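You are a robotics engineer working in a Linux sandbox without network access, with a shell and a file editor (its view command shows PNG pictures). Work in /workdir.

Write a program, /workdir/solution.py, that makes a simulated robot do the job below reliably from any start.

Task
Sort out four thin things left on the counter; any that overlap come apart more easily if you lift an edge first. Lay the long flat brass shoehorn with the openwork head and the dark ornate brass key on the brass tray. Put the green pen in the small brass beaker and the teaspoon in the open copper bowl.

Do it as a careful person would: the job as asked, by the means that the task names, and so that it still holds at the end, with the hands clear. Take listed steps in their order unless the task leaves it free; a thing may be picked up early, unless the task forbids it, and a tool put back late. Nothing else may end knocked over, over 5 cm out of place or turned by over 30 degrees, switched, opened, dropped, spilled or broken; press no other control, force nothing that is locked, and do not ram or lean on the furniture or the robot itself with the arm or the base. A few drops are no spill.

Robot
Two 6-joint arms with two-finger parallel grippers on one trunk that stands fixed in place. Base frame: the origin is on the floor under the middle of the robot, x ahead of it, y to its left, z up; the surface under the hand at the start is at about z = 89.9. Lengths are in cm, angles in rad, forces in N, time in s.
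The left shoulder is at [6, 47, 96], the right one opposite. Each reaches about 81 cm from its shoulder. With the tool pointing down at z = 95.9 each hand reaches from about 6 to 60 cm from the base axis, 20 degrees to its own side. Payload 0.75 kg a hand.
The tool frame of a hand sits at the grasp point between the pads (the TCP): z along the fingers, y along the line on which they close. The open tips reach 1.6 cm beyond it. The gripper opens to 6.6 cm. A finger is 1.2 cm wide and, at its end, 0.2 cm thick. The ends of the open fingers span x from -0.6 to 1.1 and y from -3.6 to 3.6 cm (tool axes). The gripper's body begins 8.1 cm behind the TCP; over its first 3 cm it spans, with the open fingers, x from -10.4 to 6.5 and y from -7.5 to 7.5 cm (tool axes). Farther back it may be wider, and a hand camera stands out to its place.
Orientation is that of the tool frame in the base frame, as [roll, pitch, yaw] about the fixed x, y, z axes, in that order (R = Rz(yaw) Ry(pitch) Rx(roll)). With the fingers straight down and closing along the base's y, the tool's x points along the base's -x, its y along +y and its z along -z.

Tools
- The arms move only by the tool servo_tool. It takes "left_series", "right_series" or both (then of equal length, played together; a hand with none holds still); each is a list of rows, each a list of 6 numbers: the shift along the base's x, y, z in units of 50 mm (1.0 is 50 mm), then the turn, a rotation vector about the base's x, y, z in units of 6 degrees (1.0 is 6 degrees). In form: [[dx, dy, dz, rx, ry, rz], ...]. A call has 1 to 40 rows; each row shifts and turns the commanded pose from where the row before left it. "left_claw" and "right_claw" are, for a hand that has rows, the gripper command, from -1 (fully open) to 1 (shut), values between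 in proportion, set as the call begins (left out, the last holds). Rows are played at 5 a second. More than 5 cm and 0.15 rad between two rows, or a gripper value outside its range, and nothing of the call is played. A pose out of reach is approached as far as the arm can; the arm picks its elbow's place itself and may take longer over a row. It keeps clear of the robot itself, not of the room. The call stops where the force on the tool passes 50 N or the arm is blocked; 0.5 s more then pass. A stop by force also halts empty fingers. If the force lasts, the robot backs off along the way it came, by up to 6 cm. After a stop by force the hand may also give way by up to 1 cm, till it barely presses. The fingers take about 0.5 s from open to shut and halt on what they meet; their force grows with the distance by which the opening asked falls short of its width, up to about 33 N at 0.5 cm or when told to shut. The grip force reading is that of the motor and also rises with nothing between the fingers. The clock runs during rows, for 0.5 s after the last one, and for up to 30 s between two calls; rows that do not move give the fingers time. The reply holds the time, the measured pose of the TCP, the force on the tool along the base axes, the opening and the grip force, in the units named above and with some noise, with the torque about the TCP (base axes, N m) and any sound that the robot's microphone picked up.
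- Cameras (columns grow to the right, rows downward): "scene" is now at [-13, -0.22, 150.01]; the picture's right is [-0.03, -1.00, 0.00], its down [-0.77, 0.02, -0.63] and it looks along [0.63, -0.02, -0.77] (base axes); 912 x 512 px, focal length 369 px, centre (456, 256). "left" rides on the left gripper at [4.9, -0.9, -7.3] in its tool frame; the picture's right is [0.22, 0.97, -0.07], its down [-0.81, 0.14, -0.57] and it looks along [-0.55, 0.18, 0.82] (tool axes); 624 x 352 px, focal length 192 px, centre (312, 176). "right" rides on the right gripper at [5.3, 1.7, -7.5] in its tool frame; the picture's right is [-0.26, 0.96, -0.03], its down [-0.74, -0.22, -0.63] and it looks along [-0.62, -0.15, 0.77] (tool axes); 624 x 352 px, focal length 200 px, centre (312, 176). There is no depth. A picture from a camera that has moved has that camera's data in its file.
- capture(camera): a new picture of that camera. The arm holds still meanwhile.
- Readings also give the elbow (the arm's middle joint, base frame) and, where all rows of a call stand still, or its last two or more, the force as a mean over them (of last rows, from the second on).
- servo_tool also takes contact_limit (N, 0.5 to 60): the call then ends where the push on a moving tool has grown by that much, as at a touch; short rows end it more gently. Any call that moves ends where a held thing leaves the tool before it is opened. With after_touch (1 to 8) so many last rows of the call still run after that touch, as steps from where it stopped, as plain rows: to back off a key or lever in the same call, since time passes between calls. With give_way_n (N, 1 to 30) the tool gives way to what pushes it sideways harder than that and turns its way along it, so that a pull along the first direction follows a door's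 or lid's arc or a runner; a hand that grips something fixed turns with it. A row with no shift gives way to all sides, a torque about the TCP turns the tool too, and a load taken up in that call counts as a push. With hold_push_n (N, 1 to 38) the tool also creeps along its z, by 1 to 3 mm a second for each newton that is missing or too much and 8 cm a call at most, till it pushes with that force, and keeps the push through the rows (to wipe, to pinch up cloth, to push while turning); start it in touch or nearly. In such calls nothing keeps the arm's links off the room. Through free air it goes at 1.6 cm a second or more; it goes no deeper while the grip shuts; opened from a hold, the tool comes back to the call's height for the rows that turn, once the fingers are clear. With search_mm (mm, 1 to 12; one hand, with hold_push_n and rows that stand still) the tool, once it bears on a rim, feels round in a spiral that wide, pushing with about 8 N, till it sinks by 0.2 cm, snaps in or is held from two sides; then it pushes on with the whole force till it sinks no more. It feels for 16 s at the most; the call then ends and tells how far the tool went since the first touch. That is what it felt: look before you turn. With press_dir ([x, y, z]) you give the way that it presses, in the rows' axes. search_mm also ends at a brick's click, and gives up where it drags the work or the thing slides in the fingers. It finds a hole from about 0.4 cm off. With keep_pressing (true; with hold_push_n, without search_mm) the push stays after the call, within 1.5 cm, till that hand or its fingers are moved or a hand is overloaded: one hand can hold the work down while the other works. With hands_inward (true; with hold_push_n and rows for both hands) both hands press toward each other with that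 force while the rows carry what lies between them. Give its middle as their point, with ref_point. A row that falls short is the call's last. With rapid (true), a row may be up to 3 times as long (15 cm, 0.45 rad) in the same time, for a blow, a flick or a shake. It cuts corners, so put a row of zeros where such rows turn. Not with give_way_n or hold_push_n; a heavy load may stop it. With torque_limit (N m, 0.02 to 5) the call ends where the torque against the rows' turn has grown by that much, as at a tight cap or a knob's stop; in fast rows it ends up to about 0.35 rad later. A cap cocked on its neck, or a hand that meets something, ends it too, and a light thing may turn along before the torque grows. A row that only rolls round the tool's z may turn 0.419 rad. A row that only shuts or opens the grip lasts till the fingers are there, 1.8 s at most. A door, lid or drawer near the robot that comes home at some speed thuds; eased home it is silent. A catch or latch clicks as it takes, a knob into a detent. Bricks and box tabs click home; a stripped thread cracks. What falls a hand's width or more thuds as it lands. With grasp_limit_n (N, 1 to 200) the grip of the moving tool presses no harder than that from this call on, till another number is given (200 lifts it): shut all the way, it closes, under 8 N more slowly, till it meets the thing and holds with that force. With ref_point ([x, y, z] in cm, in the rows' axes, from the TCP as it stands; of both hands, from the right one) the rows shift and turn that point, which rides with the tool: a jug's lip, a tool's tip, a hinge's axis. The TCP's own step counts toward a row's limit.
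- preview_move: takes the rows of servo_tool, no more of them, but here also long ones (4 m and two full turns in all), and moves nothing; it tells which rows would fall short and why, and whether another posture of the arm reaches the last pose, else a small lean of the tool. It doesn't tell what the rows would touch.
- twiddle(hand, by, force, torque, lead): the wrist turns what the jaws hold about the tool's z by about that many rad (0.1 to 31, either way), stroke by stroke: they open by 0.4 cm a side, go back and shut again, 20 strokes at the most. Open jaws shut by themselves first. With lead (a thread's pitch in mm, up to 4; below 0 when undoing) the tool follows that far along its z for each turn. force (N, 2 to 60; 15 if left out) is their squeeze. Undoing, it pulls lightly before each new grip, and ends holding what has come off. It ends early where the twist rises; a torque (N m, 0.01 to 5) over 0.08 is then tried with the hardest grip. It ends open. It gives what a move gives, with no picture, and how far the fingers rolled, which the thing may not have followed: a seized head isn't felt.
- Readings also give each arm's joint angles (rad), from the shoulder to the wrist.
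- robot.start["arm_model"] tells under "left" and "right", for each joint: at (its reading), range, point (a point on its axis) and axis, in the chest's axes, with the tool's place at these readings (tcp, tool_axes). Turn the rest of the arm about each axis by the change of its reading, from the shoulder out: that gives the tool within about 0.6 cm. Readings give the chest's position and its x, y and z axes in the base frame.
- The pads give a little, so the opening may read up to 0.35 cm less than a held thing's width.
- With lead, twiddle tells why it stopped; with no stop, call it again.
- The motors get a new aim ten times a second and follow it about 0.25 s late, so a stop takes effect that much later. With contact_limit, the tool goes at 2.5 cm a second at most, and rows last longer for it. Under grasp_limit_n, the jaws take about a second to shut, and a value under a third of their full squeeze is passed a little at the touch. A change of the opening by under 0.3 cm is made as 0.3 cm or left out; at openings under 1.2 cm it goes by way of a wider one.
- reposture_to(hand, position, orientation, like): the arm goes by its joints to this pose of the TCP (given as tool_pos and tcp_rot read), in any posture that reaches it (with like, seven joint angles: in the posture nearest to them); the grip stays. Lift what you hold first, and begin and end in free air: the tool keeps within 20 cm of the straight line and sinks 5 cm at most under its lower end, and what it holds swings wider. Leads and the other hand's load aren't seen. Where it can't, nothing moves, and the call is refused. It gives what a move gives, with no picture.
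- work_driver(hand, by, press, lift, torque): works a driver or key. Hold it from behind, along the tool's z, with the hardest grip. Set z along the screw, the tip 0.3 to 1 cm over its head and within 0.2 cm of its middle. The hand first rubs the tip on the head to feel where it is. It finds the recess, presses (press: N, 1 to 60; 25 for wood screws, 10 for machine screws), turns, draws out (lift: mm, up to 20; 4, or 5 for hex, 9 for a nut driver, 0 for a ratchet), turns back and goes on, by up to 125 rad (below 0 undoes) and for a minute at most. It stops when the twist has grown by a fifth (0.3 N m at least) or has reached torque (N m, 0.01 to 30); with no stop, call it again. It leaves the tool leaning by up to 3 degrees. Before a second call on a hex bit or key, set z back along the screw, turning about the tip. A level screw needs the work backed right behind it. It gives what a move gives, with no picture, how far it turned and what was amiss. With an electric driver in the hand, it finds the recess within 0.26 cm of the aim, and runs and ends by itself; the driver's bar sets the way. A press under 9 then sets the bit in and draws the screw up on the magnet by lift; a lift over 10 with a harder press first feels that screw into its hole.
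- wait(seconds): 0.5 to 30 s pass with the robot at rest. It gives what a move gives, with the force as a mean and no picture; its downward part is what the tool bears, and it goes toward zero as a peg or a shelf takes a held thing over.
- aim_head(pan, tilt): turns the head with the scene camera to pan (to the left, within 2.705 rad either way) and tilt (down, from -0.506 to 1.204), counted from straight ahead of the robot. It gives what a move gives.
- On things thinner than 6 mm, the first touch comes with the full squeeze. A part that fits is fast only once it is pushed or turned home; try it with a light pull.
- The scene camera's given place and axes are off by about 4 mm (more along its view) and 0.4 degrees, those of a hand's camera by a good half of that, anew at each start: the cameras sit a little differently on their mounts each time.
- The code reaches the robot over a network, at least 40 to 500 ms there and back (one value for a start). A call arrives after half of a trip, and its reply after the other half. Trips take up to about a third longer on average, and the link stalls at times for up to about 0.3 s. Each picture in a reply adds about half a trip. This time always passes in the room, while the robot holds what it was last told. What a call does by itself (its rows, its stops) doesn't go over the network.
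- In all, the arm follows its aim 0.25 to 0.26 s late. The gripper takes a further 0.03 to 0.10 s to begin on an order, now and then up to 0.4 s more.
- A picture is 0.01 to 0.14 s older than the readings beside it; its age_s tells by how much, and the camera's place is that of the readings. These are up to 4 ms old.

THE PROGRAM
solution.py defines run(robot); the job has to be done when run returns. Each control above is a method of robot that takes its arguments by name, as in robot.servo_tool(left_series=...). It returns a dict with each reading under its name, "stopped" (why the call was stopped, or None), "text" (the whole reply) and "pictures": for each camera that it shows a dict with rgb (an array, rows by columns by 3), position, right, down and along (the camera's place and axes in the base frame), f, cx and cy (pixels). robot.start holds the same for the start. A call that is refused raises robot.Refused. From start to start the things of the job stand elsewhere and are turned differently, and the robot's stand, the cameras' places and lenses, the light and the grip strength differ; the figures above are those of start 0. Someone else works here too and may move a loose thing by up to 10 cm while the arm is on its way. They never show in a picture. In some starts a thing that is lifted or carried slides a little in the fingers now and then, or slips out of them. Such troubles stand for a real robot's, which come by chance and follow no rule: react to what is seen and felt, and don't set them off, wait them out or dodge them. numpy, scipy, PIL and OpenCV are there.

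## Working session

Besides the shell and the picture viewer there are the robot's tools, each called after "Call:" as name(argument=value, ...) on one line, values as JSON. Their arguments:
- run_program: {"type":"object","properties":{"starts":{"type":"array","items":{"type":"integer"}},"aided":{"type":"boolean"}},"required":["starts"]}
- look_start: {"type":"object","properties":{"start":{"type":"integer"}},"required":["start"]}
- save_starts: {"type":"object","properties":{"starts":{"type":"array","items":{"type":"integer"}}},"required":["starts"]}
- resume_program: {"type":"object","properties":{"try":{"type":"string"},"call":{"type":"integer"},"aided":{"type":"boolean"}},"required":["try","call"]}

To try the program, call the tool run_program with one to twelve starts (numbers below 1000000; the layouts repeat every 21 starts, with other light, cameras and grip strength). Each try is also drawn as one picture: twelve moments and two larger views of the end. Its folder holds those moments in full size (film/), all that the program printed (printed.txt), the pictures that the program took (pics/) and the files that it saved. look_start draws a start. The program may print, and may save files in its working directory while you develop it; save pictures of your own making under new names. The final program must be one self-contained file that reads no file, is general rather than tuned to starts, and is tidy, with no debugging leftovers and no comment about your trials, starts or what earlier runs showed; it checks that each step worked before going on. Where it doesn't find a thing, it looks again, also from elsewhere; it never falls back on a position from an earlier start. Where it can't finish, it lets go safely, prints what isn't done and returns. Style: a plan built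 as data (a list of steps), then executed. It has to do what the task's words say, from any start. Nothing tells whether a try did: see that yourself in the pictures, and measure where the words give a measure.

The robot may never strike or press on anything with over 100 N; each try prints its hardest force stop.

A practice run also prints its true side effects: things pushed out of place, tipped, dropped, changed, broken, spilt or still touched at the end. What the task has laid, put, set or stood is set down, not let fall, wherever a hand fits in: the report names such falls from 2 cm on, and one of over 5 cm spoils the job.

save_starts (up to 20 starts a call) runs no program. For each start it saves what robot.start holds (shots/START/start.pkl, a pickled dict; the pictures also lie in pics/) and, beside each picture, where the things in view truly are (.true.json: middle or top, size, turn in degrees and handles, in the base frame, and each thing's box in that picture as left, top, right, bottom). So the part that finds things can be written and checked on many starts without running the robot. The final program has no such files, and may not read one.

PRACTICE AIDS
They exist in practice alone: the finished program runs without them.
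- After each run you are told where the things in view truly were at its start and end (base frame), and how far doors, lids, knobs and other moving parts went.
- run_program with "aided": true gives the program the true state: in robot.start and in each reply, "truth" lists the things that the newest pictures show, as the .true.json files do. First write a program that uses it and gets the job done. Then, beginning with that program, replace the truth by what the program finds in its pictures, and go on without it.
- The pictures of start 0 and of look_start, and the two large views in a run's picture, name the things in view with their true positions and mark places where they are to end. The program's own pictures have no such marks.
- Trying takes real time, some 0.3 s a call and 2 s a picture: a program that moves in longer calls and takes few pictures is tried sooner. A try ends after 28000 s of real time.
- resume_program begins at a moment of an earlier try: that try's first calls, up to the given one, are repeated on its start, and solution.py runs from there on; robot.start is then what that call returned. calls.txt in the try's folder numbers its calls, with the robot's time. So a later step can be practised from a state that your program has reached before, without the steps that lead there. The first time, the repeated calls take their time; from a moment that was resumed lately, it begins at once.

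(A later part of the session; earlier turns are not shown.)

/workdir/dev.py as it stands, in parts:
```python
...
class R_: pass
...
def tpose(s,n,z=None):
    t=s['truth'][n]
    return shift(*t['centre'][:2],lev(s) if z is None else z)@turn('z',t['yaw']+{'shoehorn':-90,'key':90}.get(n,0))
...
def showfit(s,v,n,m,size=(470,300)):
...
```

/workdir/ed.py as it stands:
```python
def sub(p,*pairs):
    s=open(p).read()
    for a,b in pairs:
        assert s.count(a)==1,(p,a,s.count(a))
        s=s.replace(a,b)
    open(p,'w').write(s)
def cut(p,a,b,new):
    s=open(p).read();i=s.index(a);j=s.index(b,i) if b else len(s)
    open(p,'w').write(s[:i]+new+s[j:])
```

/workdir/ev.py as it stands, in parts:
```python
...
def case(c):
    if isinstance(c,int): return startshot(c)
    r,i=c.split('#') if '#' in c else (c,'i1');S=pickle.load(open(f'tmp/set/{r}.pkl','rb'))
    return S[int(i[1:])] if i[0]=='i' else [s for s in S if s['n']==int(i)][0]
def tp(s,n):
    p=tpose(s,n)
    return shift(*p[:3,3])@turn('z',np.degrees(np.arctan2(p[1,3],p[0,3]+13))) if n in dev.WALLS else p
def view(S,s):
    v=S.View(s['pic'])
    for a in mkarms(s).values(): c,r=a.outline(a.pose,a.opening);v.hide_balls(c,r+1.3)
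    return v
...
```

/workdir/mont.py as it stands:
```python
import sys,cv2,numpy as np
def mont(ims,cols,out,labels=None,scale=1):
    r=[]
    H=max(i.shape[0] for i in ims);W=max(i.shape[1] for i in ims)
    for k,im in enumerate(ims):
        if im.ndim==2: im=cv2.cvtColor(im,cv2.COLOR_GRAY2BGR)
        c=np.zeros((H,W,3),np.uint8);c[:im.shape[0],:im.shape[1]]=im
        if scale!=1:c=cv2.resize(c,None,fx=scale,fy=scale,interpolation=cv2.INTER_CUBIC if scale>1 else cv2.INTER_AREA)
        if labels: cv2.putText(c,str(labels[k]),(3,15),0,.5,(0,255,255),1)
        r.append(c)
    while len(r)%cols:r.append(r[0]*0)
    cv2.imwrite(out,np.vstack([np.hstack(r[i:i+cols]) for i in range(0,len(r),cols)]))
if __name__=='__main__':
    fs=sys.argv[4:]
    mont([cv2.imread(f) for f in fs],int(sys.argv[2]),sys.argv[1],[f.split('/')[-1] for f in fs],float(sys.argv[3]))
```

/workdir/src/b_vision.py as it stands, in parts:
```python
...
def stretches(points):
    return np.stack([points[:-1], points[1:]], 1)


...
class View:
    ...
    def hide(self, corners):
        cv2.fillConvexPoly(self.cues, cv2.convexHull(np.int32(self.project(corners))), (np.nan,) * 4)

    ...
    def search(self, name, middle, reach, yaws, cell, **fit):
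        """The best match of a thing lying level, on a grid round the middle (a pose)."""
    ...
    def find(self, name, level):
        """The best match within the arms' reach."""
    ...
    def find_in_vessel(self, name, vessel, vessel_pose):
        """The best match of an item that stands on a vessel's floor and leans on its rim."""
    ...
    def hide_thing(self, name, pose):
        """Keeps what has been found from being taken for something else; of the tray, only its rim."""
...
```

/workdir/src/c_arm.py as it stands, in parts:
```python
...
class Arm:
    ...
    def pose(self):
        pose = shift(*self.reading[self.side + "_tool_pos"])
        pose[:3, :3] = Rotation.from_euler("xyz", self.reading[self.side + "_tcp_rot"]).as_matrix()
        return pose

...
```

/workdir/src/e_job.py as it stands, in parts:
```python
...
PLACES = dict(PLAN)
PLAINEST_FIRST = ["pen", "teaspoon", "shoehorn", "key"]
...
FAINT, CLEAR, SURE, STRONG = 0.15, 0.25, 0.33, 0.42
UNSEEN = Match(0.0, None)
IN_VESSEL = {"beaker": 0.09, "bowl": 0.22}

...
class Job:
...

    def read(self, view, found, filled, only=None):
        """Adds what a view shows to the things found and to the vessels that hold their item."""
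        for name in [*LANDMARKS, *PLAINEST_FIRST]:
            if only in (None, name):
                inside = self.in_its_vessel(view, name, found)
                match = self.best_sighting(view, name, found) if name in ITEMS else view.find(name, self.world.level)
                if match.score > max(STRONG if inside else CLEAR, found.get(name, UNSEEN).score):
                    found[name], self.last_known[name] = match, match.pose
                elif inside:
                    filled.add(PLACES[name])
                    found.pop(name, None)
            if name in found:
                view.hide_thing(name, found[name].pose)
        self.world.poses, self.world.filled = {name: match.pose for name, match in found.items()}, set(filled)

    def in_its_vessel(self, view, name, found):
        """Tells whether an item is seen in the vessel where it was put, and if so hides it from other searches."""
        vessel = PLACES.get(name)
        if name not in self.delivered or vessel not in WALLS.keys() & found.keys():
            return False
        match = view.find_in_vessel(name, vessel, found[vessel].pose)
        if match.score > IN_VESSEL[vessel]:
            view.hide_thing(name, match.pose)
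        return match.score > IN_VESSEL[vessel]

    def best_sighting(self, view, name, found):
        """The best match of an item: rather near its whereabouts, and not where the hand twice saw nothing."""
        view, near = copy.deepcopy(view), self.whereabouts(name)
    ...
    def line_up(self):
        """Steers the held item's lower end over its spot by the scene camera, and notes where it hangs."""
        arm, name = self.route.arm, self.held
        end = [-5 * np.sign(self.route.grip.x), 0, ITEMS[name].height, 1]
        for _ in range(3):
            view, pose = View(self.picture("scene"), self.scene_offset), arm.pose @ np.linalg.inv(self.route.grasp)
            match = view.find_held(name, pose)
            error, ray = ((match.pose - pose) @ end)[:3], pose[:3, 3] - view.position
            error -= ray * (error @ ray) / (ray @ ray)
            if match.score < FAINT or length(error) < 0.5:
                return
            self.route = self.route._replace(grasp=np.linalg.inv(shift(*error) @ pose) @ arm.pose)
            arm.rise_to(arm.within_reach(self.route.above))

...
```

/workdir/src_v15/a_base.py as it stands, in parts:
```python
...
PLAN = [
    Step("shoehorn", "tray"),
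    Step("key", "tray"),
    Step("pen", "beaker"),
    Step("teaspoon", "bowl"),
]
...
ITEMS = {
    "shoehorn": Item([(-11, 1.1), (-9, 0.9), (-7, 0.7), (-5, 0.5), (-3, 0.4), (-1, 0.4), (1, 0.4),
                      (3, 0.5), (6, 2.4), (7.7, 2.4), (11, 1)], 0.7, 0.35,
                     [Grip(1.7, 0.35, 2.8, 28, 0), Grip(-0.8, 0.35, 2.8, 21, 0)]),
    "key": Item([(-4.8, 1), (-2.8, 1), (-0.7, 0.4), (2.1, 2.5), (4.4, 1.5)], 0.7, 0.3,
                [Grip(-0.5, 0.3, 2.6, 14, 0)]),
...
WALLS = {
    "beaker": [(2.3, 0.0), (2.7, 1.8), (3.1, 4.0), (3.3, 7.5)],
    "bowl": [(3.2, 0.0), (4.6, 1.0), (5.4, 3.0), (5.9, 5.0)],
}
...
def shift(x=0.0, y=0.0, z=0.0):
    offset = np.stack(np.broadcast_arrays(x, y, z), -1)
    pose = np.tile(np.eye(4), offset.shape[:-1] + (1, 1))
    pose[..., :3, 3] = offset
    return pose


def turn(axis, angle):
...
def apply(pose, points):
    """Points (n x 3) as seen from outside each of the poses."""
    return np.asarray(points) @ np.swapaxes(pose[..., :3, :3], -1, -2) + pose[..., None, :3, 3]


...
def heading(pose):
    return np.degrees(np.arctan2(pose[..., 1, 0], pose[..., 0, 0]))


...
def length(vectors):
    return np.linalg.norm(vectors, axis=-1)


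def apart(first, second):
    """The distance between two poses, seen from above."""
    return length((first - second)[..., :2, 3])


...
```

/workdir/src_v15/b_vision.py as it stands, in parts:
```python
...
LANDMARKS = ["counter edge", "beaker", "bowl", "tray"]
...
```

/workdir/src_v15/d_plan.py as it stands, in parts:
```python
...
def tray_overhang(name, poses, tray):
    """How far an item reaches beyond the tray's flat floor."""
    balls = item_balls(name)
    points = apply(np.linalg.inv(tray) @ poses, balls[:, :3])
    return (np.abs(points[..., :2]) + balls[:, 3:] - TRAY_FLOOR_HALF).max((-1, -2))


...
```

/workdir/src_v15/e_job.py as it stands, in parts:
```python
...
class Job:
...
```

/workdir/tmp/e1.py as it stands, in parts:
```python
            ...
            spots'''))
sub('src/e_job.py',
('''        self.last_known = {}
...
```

```bash
cd /workdir; ls tmp/set/1*.pkl | wc -l; python3 - <<'E'
import pickle,glob
print(sum(len(pickle.load(open(c,'rb'))) for c in glob.glob('tmp/set/1*.pkl')))
E
sleep 420; cat /tmp/bash_jobs.1000/ab4ba5ad3c12/stdout; cat rep.py
```

```text
36
241
key 129 low 15.46#113:0.33 15.46#240:0.33 15.46#374:0.35 WRONG
key on 112 low 10.9#467:0.36 10.9#386:0.37 13.18#98:0.39 WRONG 10.9#425:0.00
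pen 169 low 13.22#140:0.38 13.16#4:0.40 12.4#123:0.42 WRONG
pen in 72 low 10.11#122:1.00 10.11#158:1.00 10.12#126:1.00 WRONG 15.46#240:0.00 15.46#374:0.00 15.54#154:0.00 15.54#201:0.00
shoehorn 80 low 15.49#134:0.51 15.42#4:0.52 15.42#22:0.53 WRONG
shoehorn on 161 low 15.44#63:0.51 15.44#101:0.54 15.44#144:0.54 WRONG 10.9#386:0.29 10.9#467:0.30 10.9#425:0.30 10.9#334:0.36 10.9#357:0.50 10.9#311:0.51 13.22#140:0.56 13.22#98:0.57
teaspoon 205 low 10.8#4:0.34 13.16#4:0.35 10.9#4:0.35 WRONG
teaspoon in 36 low 10.12#161:1.00 12.4#220:1.00 13.22#261:1.00 WRONG 10.11#158:0.00 10.5#260:0.00 10.7#186:0.00 10.8#158:0.00 10.9#467:0.00 12.10#175:0.00 12.13#180:0.00 12.14#188:0.00
912s
from dev import *
import sys
def rep(run,verbose=True):
    L=loadlog(run);T={};q=None;line='';fs={};n=-1;sl=[]
    def tp(nm):
        t=T[nm];return shift(*t['centre'][:2],0)@turn('z',t['yaw']+{'shoehorn':-90,'key':90}.get(nm,0))
    print('==',run);first=True;ws=[]
    for name,k,r in L:
        if name!='note':
            n+=1
            if 'time' in r:q=r
            for t in r.get('truth',[]):
                if t['name'] in NAMES:T[NAMES[t['name']]]=t
            continue
        ro=r.get('route');h=ro and ro['side']
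        if h: P=shift(*q[h+'_tool_pos']);P[:3,:3]=Rot.from_euler('xyz',q[h+'_tcp_rot']).as_matrix();w=q[h+'_gripper_width']
        if k=='>survey': fs=[]
        if k[0]=='=' and k not in('=find_close','=find_held'): fs.append('%s%s%.2f'%('' if k in('=find_around','=find_on_tray') else ' '+r['name'][:2],{'=find':'','=find_on_tray':'T','=find_in_vessel':'V','=find_around':'A'}[k],r['score']))
        if k=='<survey':
            e={m:(p-tp(m))[:2,3] for m,p in r['poses'].items() if m in T}
            if line: print(line)
            line='';print(' #%d t%.0f'%(n,q['time']),''.join(fs).replace('0.','.'),*([' lev %.2f'%(r['level']-T['beaker']['foot_top_z'][0]),np.median(list(e.values()),0)] if e else []),*['BAD %s %s'%(m,v) for m,v in e.items() if length(v)>2.2])
        if k=='>take':
            it=r['args'][0];g=r['poses'][it]@ro['grasp'];line='   %s %s>%s c%.1f g%.1f l%.0f c%.0f s%+.0f|'%(it,h[0],ro['place'],ro['cost'],ro['gx'],np.degrees(np.arcsin(g[2,0])),np.degrees(np.arcsin(g[2,1])),ro['grasp'][0,0]);C={m:tp(m) for m in FLOORS if m in T}
        if k in('sight','=find_close'): line+=' %.2f'%r['score']
        if k=='<straddle': line+=' e%s'%(np.linalg.inv(P)@r['poses'][it]@ro['grasp'])[:3,3].round(1)
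        if k=='<take': line+=' w%.2f off%s'%(w,r.get('off',np.zeros(3))[:2].round(1))
        if k=='=find' : last=r
        if k=='=find_held': line+=' H%.2f'%r['score']
        if k in('>line_up','<line_up') and T: line+=' pen%s'%(np.array(T['pen']['centre'])-apply(shift(z=0)@P@np.linalg.inv(ro['grasp']),[[0,0,.5]])[0]+np.r_[(r['poses']['beaker']-tp('beaker'))[:2,3],0]).round(1)
        if k=='>has_moved': known=r['poses'].get(r['args'][0],np.eye(4))
        if k=='<has_moved': line+=' m%.2f/%.1f'%(last['score'],length((last['pose']-known)[:2,3]))
        if k=='<bring':
            line+=' down dz%.1f sag%.1f w%.2f'%(P[2,3]-(ro['spot']@ro['grasp'])[2,3],ro['sag'],w)
            if T and ro['place'] in T: line+=' err%s'%(np.array(T[it]['centre'])-apply(ro['spot'],[[0,0,ITEMS[it].height]])[0]+np.r_[(r['poses'][ro['place']]-tp(ro['place']))[:2,3],0]).round(1)
        if k[0]=='!' and k!='!sight' and k!='!straddle': line+=' !!%s t%.0f %s'%(k,q['time'],r['why'][:64].split(': ')[-1])
        if k=='<park' and line and T: line+=' '+' '.join('%s moved %s'%(m,(tp(m)-C[m])[:2,3]) for m in C if length((tp(m)-C[m])[:2,3])>.35)
    if line: print(line)
if __name__=='__main__':
    for a in sys.argv[1:]:
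        for r in ([a] if '.' in a else [a+'.'+d.split('start')[1] for d in sorted(glob.glob('runs/%03d_*'%int(a)))]): rep(r)
```

```bash
cd /workdir; sed -n '/def survey/,/def is_done/p' src_v15/e_job.py; sed -n '/def hide_thing/,$p' src_v15/b_vision.py; cat ed.py; cat ev.py | head -40; grep -n "def " dev.py
```

```text
    def survey(self, steps):
        """Finds everything anew, looking from elsewhere while a thing of these steps is missing."""
        world = self.world
        poses, filled = {}, set()
        for view in self.views():
            self.read(view, poses, filled)
            world.poses.update(poses)
            if all(step.place in poses and (step.item in poses or step.place in filled) for step in steps):
                break
        world.poses, world.filled = poses, filled

    def read(self, view, poses, filled):
        """Adds what a view shows to the poses and to the vessels that hold their item."""
        for name in LANDMARKS:
            match = view.find(name, self.world.level)
            if match.score > CLEAR:
                poses.setdefault(name, match.pose)
        inside = {}
        for item, place in PLAN:
            if place in WALLS and place in poses and item in self.delivered:
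                match = view.find_in_vessel(item, place, poses[place])
                if match.score > IN_VESSEL[place]:
                    inside[item] = match.pose
        for name, pose in [*poses.items(), *inside.items()]:
            view.hide_thing(name, pose)
        for item in PLAINEST_FIRST:
            if item in poses or PLACES[item] in filled:
                continue
            match = self.best_sighting(view, item, poses.get("tray"))
            if match.score > (STRONG if item in inside else CLEAR):
                poses[item] = self.last_known[item] = match.pose
                view.hide_thing(item, match.pose)
            elif item in inside:
                filled.add(PLACES[item])

    def best_sighting(self, view, name, tray):
        """The best match of an item: rather near where it was, and not where the hand twice saw nothing."""
        view, level, last = copy.deepcopy(view), self.world.level, self.last_known.get(name)
        for first, second in zip(self.misses[name], self.misses[name][1:]):
            if apart(first, second) < 2:
                view.hide_thing(name, second @ np.diag([1.2, 2, 1, 1]))
        matches = [view.find(name, level)]
        if tray is not None:
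            score, pose = view.find_on_tray(name, tray)
            expected = name in self.delivered and PLACES[name] == "tray" and lies_on_tray(name, pose, tray)
            matches.append(Match(score + 0.15 * (expected and score > FAINT), pose))
        if last is None:
            return best(matches)
        matches.append(view.find_around(name, shift(*last[:2, 3], level)))
        return best(Match(score - 0.15 * (apart(pose, last) > 14), pose) for score, pose in matches)

    def is_done(self, step):
    def hide_thing(self, name, pose):
        """Keeps what has been found from being taken for something else; of the tray, only its rim."""
        if name == "counter edge":
            self.hide(apply(pose, [(x, y, 0) for x in (-4, 0) for y in (-60, 60)]))
            return
        half = np.array([point[:3] for point in OUTLINES[name]], float)
        for stretch in np.stack([half[:-1], half[1:]], 1):
            if name == "tray":
                band = np.r_[stretch * [0.82, 0.68, 1], stretch * [1.02, 1.03, 1]]
                self.hide(apply(pose, band))
                self.hide(apply(pose, band * [1, -1, 1]))
            else:
                self.hide(apply(pose, np.r_[stretch, stretch * [1, -1, 1]]))
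def sub(p,*pairs):
    s=open(p).read()
    for a,b in pairs:
        assert s.count(a)==1,(p,a,s.count(a))
        s=s.replace(a,b)
    open(p,'w').write(s)
def cut(p,a,b,new):
    s=open(p).read();i=s.index(a);j=s.index(b,i) if b else len(s)
    open(p,'w').write(s[:i]+new+s[j:])
"""true score against best false score.  ev.run(name, cases, variants)"""
import types,os,sys,time,warnings,pickle,glob,numpy as np
os.environ['OMP_NUM_THREADS']='1'
import dev,cv2
from dev import startshot,tpose,lev,shift,turn,mkarms
from multiprocessing import Pool
warnings.simplefilter('ignore');cv2.setNumThreads(1)
def module(subs):
    t=''.join(open(f'src/{f}.py').read() for f in('a_base','c_arm','b_vision','d_plan'))
    for a,b in subs: assert a in t,a;t=t.replace(a,b)
    S=types.ModuleType('S');exec(t,S.__dict__);return S
def case(c):
    if isinstance(c,int): return startshot(c)
    r,i=c.split('#') if '#' in c else (c,'i1');S=pickle.load(open(f'tmp/set/{r}.pkl','rb'))
    return S[int(i[1:])] if i[0]=='i' else [s for s in S if s['n']==int(i)][0]
def tp(s,n):
    p=tpose(s,n)
    return shift(*p[:3,3])@turn('z',np.degrees(np.arctan2(p[1,3],p[0,3]+13))) if n in dev.WALLS else p
def view(S,s):
    v=S.View(s['pic'])
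    for a in mkarms(s).values(): c,r=a.outline(a.pose,a.opening);v.hide_balls(c,r+1.3)
    return v
def one(a):
    n,c,subs,mask=a;S=module(subs);s=case(c);v=view(S,s)
    near=lambda m:v.search(m,tp(s,m),(1.6,1.6),np.arange(-3,3.1,1.5),.2)
    if n in S.ITEMS and mask:
        v.hide_thing('counter edge',v.find('counter edge',lev(s)).pose)
        for m in mask:
            if m in s['truth']: v.hide_thing(m,tp(s,m))
    t=near(n);v.hide_thing(n,t.pose@np.diag([1.1,1.5,1,1]) if n in S.ITEMS else t.pose)
    f=v.find(n,lev(s));return t.score,f.score,*f.pose[:2,3]
def run(n,cases,variants,mask=('tray','bowl','beaker'),where=False):
    with Pool(2) as P:
        for subs in variants:
            t=time.time();R=np.array(P.map(one,[(n,c,subs,mask) for c in cases]))
            print(n,[b for _,b in subs],'%.0fs'%(time.time()-t),'min true %.2f max false %.2f min margin %.2f'%(R[:,0].min(),R[:,1].max(),(R[:,0]-R[:,1]).min()))
            i=np.argsort(R[:,0]-R[:,1])[:6];print('    ',' '.join('%s:%.0f/%.0f'%(cases[k],*100*R[k,:2])+('@%.0f,%.0f'%tuple(R[k,2:]) if where else '') for k in i))
5:def project(p,P):
9:def rect(p,z,x0,x1,y0,y1,res):
15:def axis(t):
19:def drawtruth(im,px,truth):
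25:def itemview(p,t,z,L,W,res=0.025,off=(0,0,0),grid=True):
36:def shots(run):
50:def rundir(run):
54:def loadlog(run): return pickle.load(open(rundir(run)+'/log.pkl','rb'))
55:def bright(p,g=.7): return (255*(p['rgb'][...,::-1]/255)**g).astype(np.uint8).copy()
57:def startshot(s):
63:def mkarms(s):
67:def tpose(s,n,z=None):
70:def lev(s): return s['truth']['beaker']['foot_top_z'][0]
71:def mkview(s):
77:def draw(im,v,n,pose,k=1,col=(255,255,0)):
80:def wrap(a,m=360): return (a+m/2)%m-m/2
82:def contrasts(v,n,pose):
85:def visible(v,n,pose): return np.isfinite(contrasts(v,n,pose)[0][...,0]).mean()
87:def showfit(s,v,n,m,size=(470,300)):
```

```bash
cd /workdir; cat > e.py <<'EOF'
from ed import *
p='src/e_job.py'
cut(p,'    def read(self','    def best_sighting','''    def read(self, view, found, filled, only=None):
        """Adds what a view shows to the things found and to the vessels that hold their item."""
        whole = copy.deepcopy(view)
        for name in [*LANDMARKS, *PLAINEST_FIRST]:
            if only in (None, name):
                inside = self.sighting_in_vessel(whole, name, found)
                if inside:
                    view.hide_thing(name, inside.pose)
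                match = self.best_sighting(view, name, found) if name in ITEMS else view.find(name, self.world.level)
                if match.score > max(STRONG if inside else CLEAR, found.get(name, UNSEEN).score):
                    found[name], self.last_known[name] = match, match.pose
                elif inside:
                    filled.add(PLACES[name])
                    found.pop(name, None)
            if name in found:
                view.hide_thing(name, found[name].pose)
        self.world.poses, self.world.filled = {name: match.pose for name, match in found.items()}, set(filled)

    def sighting_in_vessel(self, view, name, found):
        """The match of an item in the vessel where it was put, if it is to be seen there."""
        vessel = PLACES.get(name)
        if name not in self.delivered or vessel not in WALLS.keys() & found.keys():
            return None
        match = view.find_in_vessel(name, vessel, found[vessel].pose)
        return match if match.score > IN_VESSEL[vessel] else None

''')
EOF
python3 e.py; sed -n 57,100p dev.py; cat sv.py; cat > x.py <<'EOF'
import ev,types
from dev import *
S=types.ModuleType('S');exec(''.join(open(f'src/{f}.py').read() for f in('a_base','c_arm','b_vision','d_plan','e_job')),S.__dict__)
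for c in ['15.46#240','15.46#374','15.54#154','15.54#201']:
    s=ev.case(c);v=ev.view(S,s);b=v.find('beaker',s['state']['level'])
    m=v.find_in_vessel('pen','beaker',b.pose);print(c,b.score,m.score,s['truth']['pen'])
for c in ['13.22#98','10.9#311','10.9#357','10.9#425']:
    s=ev.case(c);print(c,s['truth']['shoehorn'],s['truth']['tray'],s['truth']['key'])
EOF
python3 x.py
```

```text
def startshot(s):
    d=pickle.load(open(f'shots/{s}/start.pkl','rb'));T={}
    for c in('left','right','scene'):
        T.update({NAMES[t['name']]:t for t in json.load(open(f'shots/{s}/pics/000_{c}.true.json'))['things'] if t['name'] in NAMES})
    return dict(run=f's{s}',tag='start',info={},cam='scene',pic=d['pictures']['scene'],reading=d,truth=T,start=d)
exec(''.join(open(f'src/{f}.py').read() for f in('a_base','c_arm','b_vision','d_plan')))
def mkarms(s):
    r=R_();r.start=s['start'];A={h:Arm(r,h) for h in('left','right')}
    for a in A.values():a.reading=s['reading']
    return A
def tpose(s,n,z=None):
    t=s['truth'][n]
    return shift(*t['centre'][:2],lev(s) if z is None else z)@turn('z',t['yaw']+{'shoehorn':-90,'key':90}.get(n,0))
def lev(s): return s['truth']['beaker']['foot_top_z'][0]
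def mkview(s):
    v=View(s['pic']);A=mkarms(s)
    if s['cam']=='scene':
        for a in A.values(): v.hide_balls(*a.outline(a.pose,a.opening))
    else: v.hide_fingers(A[s['cam']])
    return v
def draw(im,v,n,pose,k=1,col=(255,255,0)):
    o=np.array([p[:3] for p in OUTLINES[n]],float);o=np.r_[o,o[::-1]*[1,-1,1]]
    cv2.polylines(im,[np.int32((v.project(apply(pose,o))+.5)*k*16)],True,col,1,cv2.LINE_AA,4)
def wrap(a,m=360): return (a+m/2)%m-m/2
STARTS=[s for s in range(62) if s%21!=20]
def contrasts(v,n,pose):
    p,m=probes(n,v.margin(n,pose));c=v.sample(apply(pose,p.reshape(-1,3))[None]).reshape(p.shape)
    c=c.reshape(-1,2,2,3);return c[...,0,:]-c[...,1,:],p.reshape(-1,2,2,3)
def visible(v,n,pose): return np.isfinite(contrasts(v,n,pose)[0][...,0]).mean()
RUNS=['4.0','5.1','5.2','5.3','5.4','5.6','5.16']
def showfit(s,v,n,m,size=(470,300)):
    p,w=probes(n,v.pixel_size(m.pose));P=apply(m.pose,p.reshape(-1,3));c=v.sample(P[None]).reshape(-1,4,4);e=np.einsum('mkc,mc->mk',c,w);uv=v.project(P).reshape(-1,4,2)
    lo,hi=uv.min((0,1)),uv.max((0,1));k=min(np.divide(size,(hi-lo)*1.4+6));o=(lo+hi)/2-np.divide(size,2*k)
    im=cv2.warpAffine(bright(s['pic']),np.float32([[k,0,-k*o[0]],[0,k,-k*o[1]]]),size,flags=cv2.INTER_CUBIC)
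    for q,x in zip(uv,e):
        for j in(0,2):
            d=x[j]-x[j+1];cv2.line(im,*np.int32((q[j:j+2]-o)*k),(255,0,0) if np.isnan(d) else (0,255,0) if d>.5 else (0,255,255) if d>.15 else (0,0,255),1)
    return im
"""draw the matches that follow given calls"""
from dev import *
import sys
def pics(run):
    L=loadlog(run);n=-1;out={};cur=None;T={}
    for name,k,r in L:
        if name=='note':
            if cur and (k[0]=='=' or k=='sight'): cur['m'].append((k,r))
            if 'level' in r: st=r
            continue
        n+=1
        if name=='start': start=r;st=None
        if 'time' in r:q=r
        for t in r.get('truth',[]):
            if t['name'] in NAMES: T[NAMES[t['name']]]=t
        if name=='capture':
            p=r['pictures'][k['camera']];p['rgb']=cv2.imdecode(p['rgb'],1);cur=out[n]=dict(pic=p,cam=k['camera'],reading=q,start=start,m=[],truth=dict(T),state=st,n=n,run=run)
    return out
if __name__=='__main__':
    ims=[];ls=[]
    for a in sys.argv[1:]:
        if '.' in a: P=pics(a);run=a;continue
        s=P[max(n for n in P if n<=int(a))];v=View(s['pic']);k=2 if s["cam"]=="scene" else 1
        im=cv2.resize(bright(s['pic']),None,fx=k,fy=k,interpolation=cv2.INTER_CUBIC)
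        for kk,r in s['m']:
            if r['score']>.2 or s['cam']!='scene': draw(im,v,r['name'],r['pose'],k,(255,255,0) if kk=='=find' else (255,0,255))
        ims.append(im[125*2:301*2,310*2:622*2] if s['cam']=='scene' else im);ls.append('%s #%d'%(run,s['n']))
    mont(ims,3,'tmp/z.png',ls)
15.46#240 0.62771344 0.069775686 {'name': 'pen', 'centre': [53.2, 26.6, 97.4], 'size': [14.2, 1.2, 1.0], 'yaw': 68.0, 'tilt': 119, 'foot_top_z': [91.0, 103.8]}
15.46#374 0.62994194 0.07699764 {'name': 'pen', 'centre': [53.2, 26.6, 97.4], 'size': [14.2, 1.2, 1.0], 'yaw': 68.0, 'tilt': 119, 'foot_top_z': [91.0, 103.8]}
15.54#154 0.6561791 0.073707804 {'name': 'pen', 'centre': [52.9, 18.8, 97.2], 'size': [14.2, 1.2, 1.0], 'yaw': 46.0, 'tilt': 109, 'foot_top_z': [90.7, 103.7]}
15.54#201 0.66065514 0.08217841 {'name': 'pen', 'centre': [52.9, 18.8, 97.2], 'size': [14.2, 1.2, 1.0], 'yaw': 46.0, 'tilt': 109, 'foot_top_z': [90.7, 103.7]}
13.22#98 {'name': 'brass shoehorn', 'centre': [66.4, -24.1, 90.6], 'size': [5.0, 0.7, 24.0], 'yaw': 148.0, 'tilt': 87, 'foot_top_z': [89.5, 91.8]} {'name': 'tarnished brass tray', 'centre': [67.6, -24.6, 90.2], 'size': [26.0, 18.0, 1.5], 'yaw': -86.0, 'tilt': 0, 'foot_top_z': [89.5, 91.0]} {'name': 'brass big key', 'centre': [63.7, -21.0, 90.0], 'size': [5.1, 0.6, 11.6], 'yaw': 2.0, 'tilt': 89, 'foot_top_z': [89.6, 90.4]}
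10.9#311 {'name': 'brass shoehorn', 'centre': [62.1, -13.0, 90.8], 'size': [5.0, 0.7, 24.0], 'yaw': 127.0, 'tilt': 90, 'foot_top_z': [90.4, 91.2]} {'name': 'tarnished brass tray', 'centre': [61.5, -10.7, 89.8], 'size': [26.0, 18.0, 1.5], 'yaw': -109.0, 'tilt': 0, 'foot_top_z': [89.0, 90.5]} {'name': 'brass big key', 'centre': [43.7, -7.0, 89.3], 'size': [5.1, 0.6, 11.6], 'yaw': -89.0, 'tilt': 89, 'foot_top_z': [88.9, 89.6]}
10.9#357 {'name': 'brass shoehorn', 'centre': [62.1, -13.0, 90.8], 'size': [5.0, 0.7, 24.0], 'yaw': 127.0, 'tilt': 90, 'foot_top_z': [90.4, 91.2]} {'name': 'tarnished brass tray', 'centre': [61.5, -10.7, 89.8], 'size': [26.0, 18.0, 1.5], 'yaw': -109.0, 'tilt': 0, 'foot_top_z': [89.0, 90.5]} {'name': 'brass big key', 'centre': [43.4, -8.7, 89.3], 'size': [5.1, 0.6, 11.6], 'yaw': -86.0, 'tilt': 89, 'foot_top_z': [88.9, 89.6]}
10.9#425 {'name': 'brass shoehorn', 'centre': [62.2, -13.0, 90.8], 'size': [5.0, 0.7, 24.0], 'yaw': 127.0, 'tilt': 90, 'foot_top_z': [90.4, 91.2]} {'name': 'tarnished brass tray', 'centre': [61.5, -10.7, 89.8], 'size': [26.0, 18.0, 1.5], 'yaw': -109.0, 'tilt': 0, 'foot_top_z': [89.0, 90.5]} {'name': 'brass big key', 'centre': [60.1, -9.9, 90.5], 'size': [5.1, 0.6, 11.6], 'yaw': 168.0, 'tilt': 98, 'foot_top_z': [89.2, 91.7]}
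```

```bash
cd /workdir; cat > x.py <<'EOF'
import ev,types
from dev import *
S=types.ModuleType('S');exec(''.join(open(f'src/{f}.py').read() for f in('a_base','c_arm','b_vision','d_plan','e_job')),S.__dict__)
ims=[];ls=[]
for c in ['15.46#240','15.54#154']:
    s=ev.case(c);v=ev.view(S,s);b=v.find('beaker',s['state']['level'])
    m=v.find_in_vessel('pen','beaker',b.pose);ims.append(showfit(s,v,'pen',m));ls.append(c)
for c in ['13.22#98','10.9#311','10.9#425','10.9#386']:
    s=ev.case(c);r=R_();r.start=s['start'];j=S.Job(r);j.world.level=s['state']['level'];j.delivered={'shoehorn'};j.last_known['shoehorn']=tpose(s,'shoehorn')
    f={};j.read(ev.view(S,s),f,set());m=f['shoehorn'];print(c,m.score,m.pose[:3,3],heading(m.pose),S.tray_overhang('shoehorn',m.pose,f['tray'].pose),S.tray_overhang('shoehorn',tpose(s,'shoehorn'),tpose(s,'tray')))
    ims.append(showfit(s,ev.view(S,s),'shoehorn',m));ls.append(c)
mont(ims,3,'tmp/z.png',ls)
EOF
python3 x.py
```

```text
13.22#98 0.5736820340156555 [ 66.91 -24.48  89.94] -115.88395006915397 0.7550695547135851 2.52783639865691
10.9#311 0.5107722818851471 [ 63.34 -14.91  89.36] -143.02821811005987 3.382364001407871 2.267239838789263
10.9#425 0.282246857881546 [ 66.38 -12.45  88.95] -155.28445094518767 7.29279460126605 2.361791696349198
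10.9#386 0.2894715666770935 [ 66.44 -12.41  88.91] -154.25456061153008 7.018203421513685 2.361791696349198
```

View /workdir/tmp/z.png

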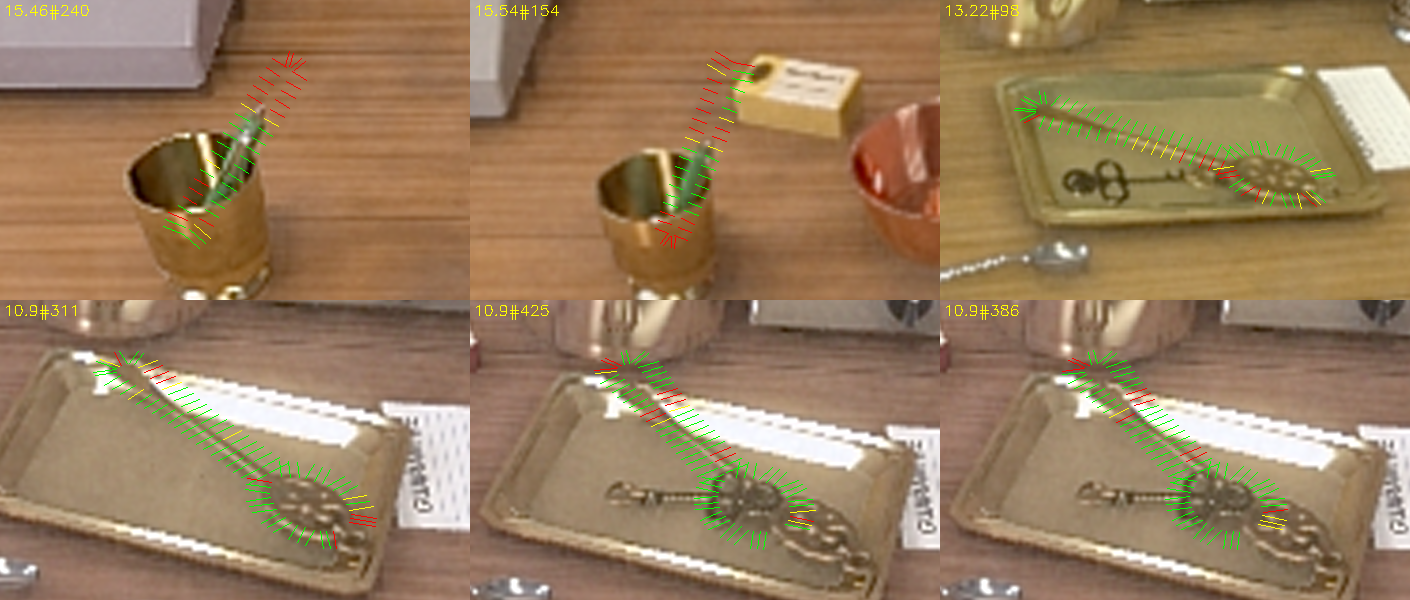

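```bash
cd /workdir; cat > t27.py <<'EOF'
"""in-vessel scores, filled against empty, with variants"""
import ev,glob,sys,time,copy
from dev import *
from multiprocessing import Pool
def near_wall(v,vessel,pose):
    r,h=WALLS[vessel][-1];a=np.degrees(np.arctan2(*(v.position-pose[:3,3])[1::-1]))
    rim=apply(shift(*pose[:3,3])@turn('z',a+np.linspace(-90,90,7)),[(r,0,h),(r,0,0)])
    for p in stretches(rim): v.hide(p.reshape(-1,3))
def one(c):
    out=[]
    for s in pickle.load(open(c,'rb'))[1:]:
        v=ev.view(sys.modules['dev'],s)
        for n,p in PLAN[2:]:
            ins=apart(tpose(s,n),tpose(s,p))<4
            if not ins and sum(o[0]==n and not o[2] for o in out)>=1 or ins and sum(o[0]==n and o[2] for o in out)>=1: continue
            b=v.search(p,ev.tp(s,p),(3,3),[-15,0,15],.4).pose
            w=copy.deepcopy(v);near_wall(w,p,b)
            out.append((n,'%s#%s'%(s['run'],s['n']),ins,v.find_in_vessel(n,p,b).score,w.find_in_vessel(n,p,b).score))
    return out
t=time.time()
with Pool(2) as P: R=sum(P.map(one,sorted(glob.glob('tmp/set/*.pkl')),1),[])
for n in('pen','teaspoon'):
    for k in(3,4):
        a=sorted([r for r in R if r[0]==n and r[2]],key=lambda r:r[k]);b=sorted([r for r in R if r[0]==n and not r[2]],key=lambda r:-r[k])
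        print(n,k,len(a),'in',*['%s:%.2f'%(r[1],r[k]) for r in a[:5]],'| empty',len(b),*['%s:%.2f'%(r[1],r[k]) for r in b[:4]])
print(time.time()-t)
EOF
python3 t27.py
```

```text
pen 3 37 in 15.54#154:0.08 15.46#240:0.09 12.10#138:0.09 15.42#145:0.10 13.21#151:0.12 | empty 38 13.29#21:0.03 10.11#20:0.03 13.22#25:0.02 14.22#25:0.02
pen 4 37 in 15.54#154:0.11 15.46#240:0.11 15.50#182:0.15 12.10#138:0.16 9.2#130:0.17 | empty 38 13.22#25:0.08 14.22#25:0.08 13.29#21:0.07 15.47#21:0.07
teaspoon 3 38 in 14.22#189:0.29 10.7#186:0.33 13.19#204:0.34 14.25#235:0.36 15.42#185:0.38 | empty 38 15.45#22:0.35 15.42#22:0.34 12.3#23:0.30 9.1#25:0.27
teaspoon 4 38 in 14.22#189:0.27 10.7#186:0.29 12.13#180:0.34 15.49#260:0.35 14.25#235:0.36 | empty 38 15.45#22:0.33 12.3#23:0.30 15.42#22:0.28 13.21#23:0.28
28.87079620361328
```

```bash
cd /workdir; cat > e.py <<'EOF'
from ed import *
sub('src/e_job.py',('"beaker": 0.09','"beaker": 0.05'),
 ('IN_VESSEL = {','IN_HAND, IN_VESSEL = 0.2, {'),
 ('if match.score < FAINT or length(error) < 0.5','if match.score < IN_HAND or length(error) < 0.5'))
EOF
python3 e.py; (timeout 500 python3 mock.py 0 3,slip,move 4,blind 7,gone > tmp/m1.txt 2>&1 &) ; timeout 500 python3 mock.py 5,stop,slide 9,dark 12,slip,move > tmp/m2.txt 2>&1; sleep 20; cat tmp/m1.txt tmp/m2.txt
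```

```text
== start 0 []
Done: shoehorn to the tray
Done: key to the tray
Done: pen to the beaker
Done: teaspoon to the bowl
  calls 168 inside {'pen': 'beaker', 'teaspoon': 'bowl'} [0.4, -0.2] 3s
== start 3 ['slip', 'move']
  [move tray]
  [move tray]
  [move shoehorn]
  [slip shoehorn]
  [slip key]
The key: it is not between the fingers
  [move pen]
The pen: it is not where it was seen
  [move shoehorn]
  [move shoehorn]
  [move bowl]
  [move shoehorn]
The shoehorn: it is not where it was seen
  [move teaspoon]
  [move tray]
  [move tray]
The shoehorn: no hand can reach it and take it there
The shoehorn: no hand can reach it and take it there
The shoehorn: no hand can reach it and take it there
The shoehorn: no hand can reach it and take it there
Not done: shoehorn to the tray
Done: key to the tray
Done: pen to the beaker
Done: teaspoon to the bowl
  calls 255 inside {'pen': 'beaker', 'teaspoon': 'bowl'} [4.4, 0.1] 7s
== start 4 ['blind']
Done: shoehorn to the tray
Done: key to the tray
Done: pen to the beaker
Done: teaspoon to the bowl
  calls 172 inside {'pen': 'beaker', 'teaspoon': 'bowl'} [0.4, -0.0] 3s
== start 7 ['gone']
The teaspoon: the bowl is not to be seen
The teaspoon: the bowl is not to be seen
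The teaspoon: the bowl is not to be seen
Done: shoehorn to the tray
Done: key to the tray
Done: pen to the beaker
Not done: teaspoon to the bowl
  calls 164 inside {'pen': 'beaker'} [0.4, 0.1] 2s
== start 5 ['stop', 'slide']
The shoehorn: force
Taking the hands clear: force
The shoehorn: force
The key: force
The pen: force
The teaspoon: force
Done: shoehorn to the tray
Done: key to the tray
Done: pen to the beaker
Done: teaspoon to the bowl
  calls 245 inside {'pen': 'beaker', 'teaspoon': 'bowl'} [0.4, 0.1] 7s
== start 9 ['dark']
The shoehorn: too little of the counter is to be seen
The shoehorn: too little of the counter is to be seen
The shoehorn: too little of the counter is to be seen
The key: too little of the counter is to be seen
The key: too little of the counter is to be seen
The key: too little of the counter is to be seen
The pen: too little of the counter is to be seen
The pen: too little of the counter is to be seen
The pen: too little of the counter is to be seen
The teaspoon: too little of the counter is to be seen
The teaspoon: too little of the counter is to be seen
The teaspoon: too little of the counter is to be seen
Not done: shoehorn to the tray
Not done: key to the tray
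Not done: pen to the beaker
Not done: teaspoon to the bowl
  calls 256 inside {} [15.8, 18.3] 1s
== start 12 ['slip', 'move']
  [move tray]
  [move tray]
  [move bowl]
  [move bowl]
  [slip key]
  [move teaspoon]
  [move shoehorn]
  [move shoehorn]
  [move key]
Done: shoehorn to the tray
Done: key to the tray
Done: pen to the beaker
Done: teaspoon to the bowl
  calls 241 inside {'pen': 'beaker', 'teaspoon': 'bowl'} [0.4, -2.9] 5s
```

```bash
cd /workdir; sh mk.sh src/z_spy.py; python3 -c "import solution"; awk 'length>120{print FILENAME": "FNR}' src/a_base.py src/b_vision.py src/c_arm.py src/d_plan.py src/e_job.py; du -sh runs; df -h . | tail -1
```

```text
1161 solution.py
src/b_vision.py: 24
2.5G	runs
/dev/vda        252G  5.4G   76G   7% /
```

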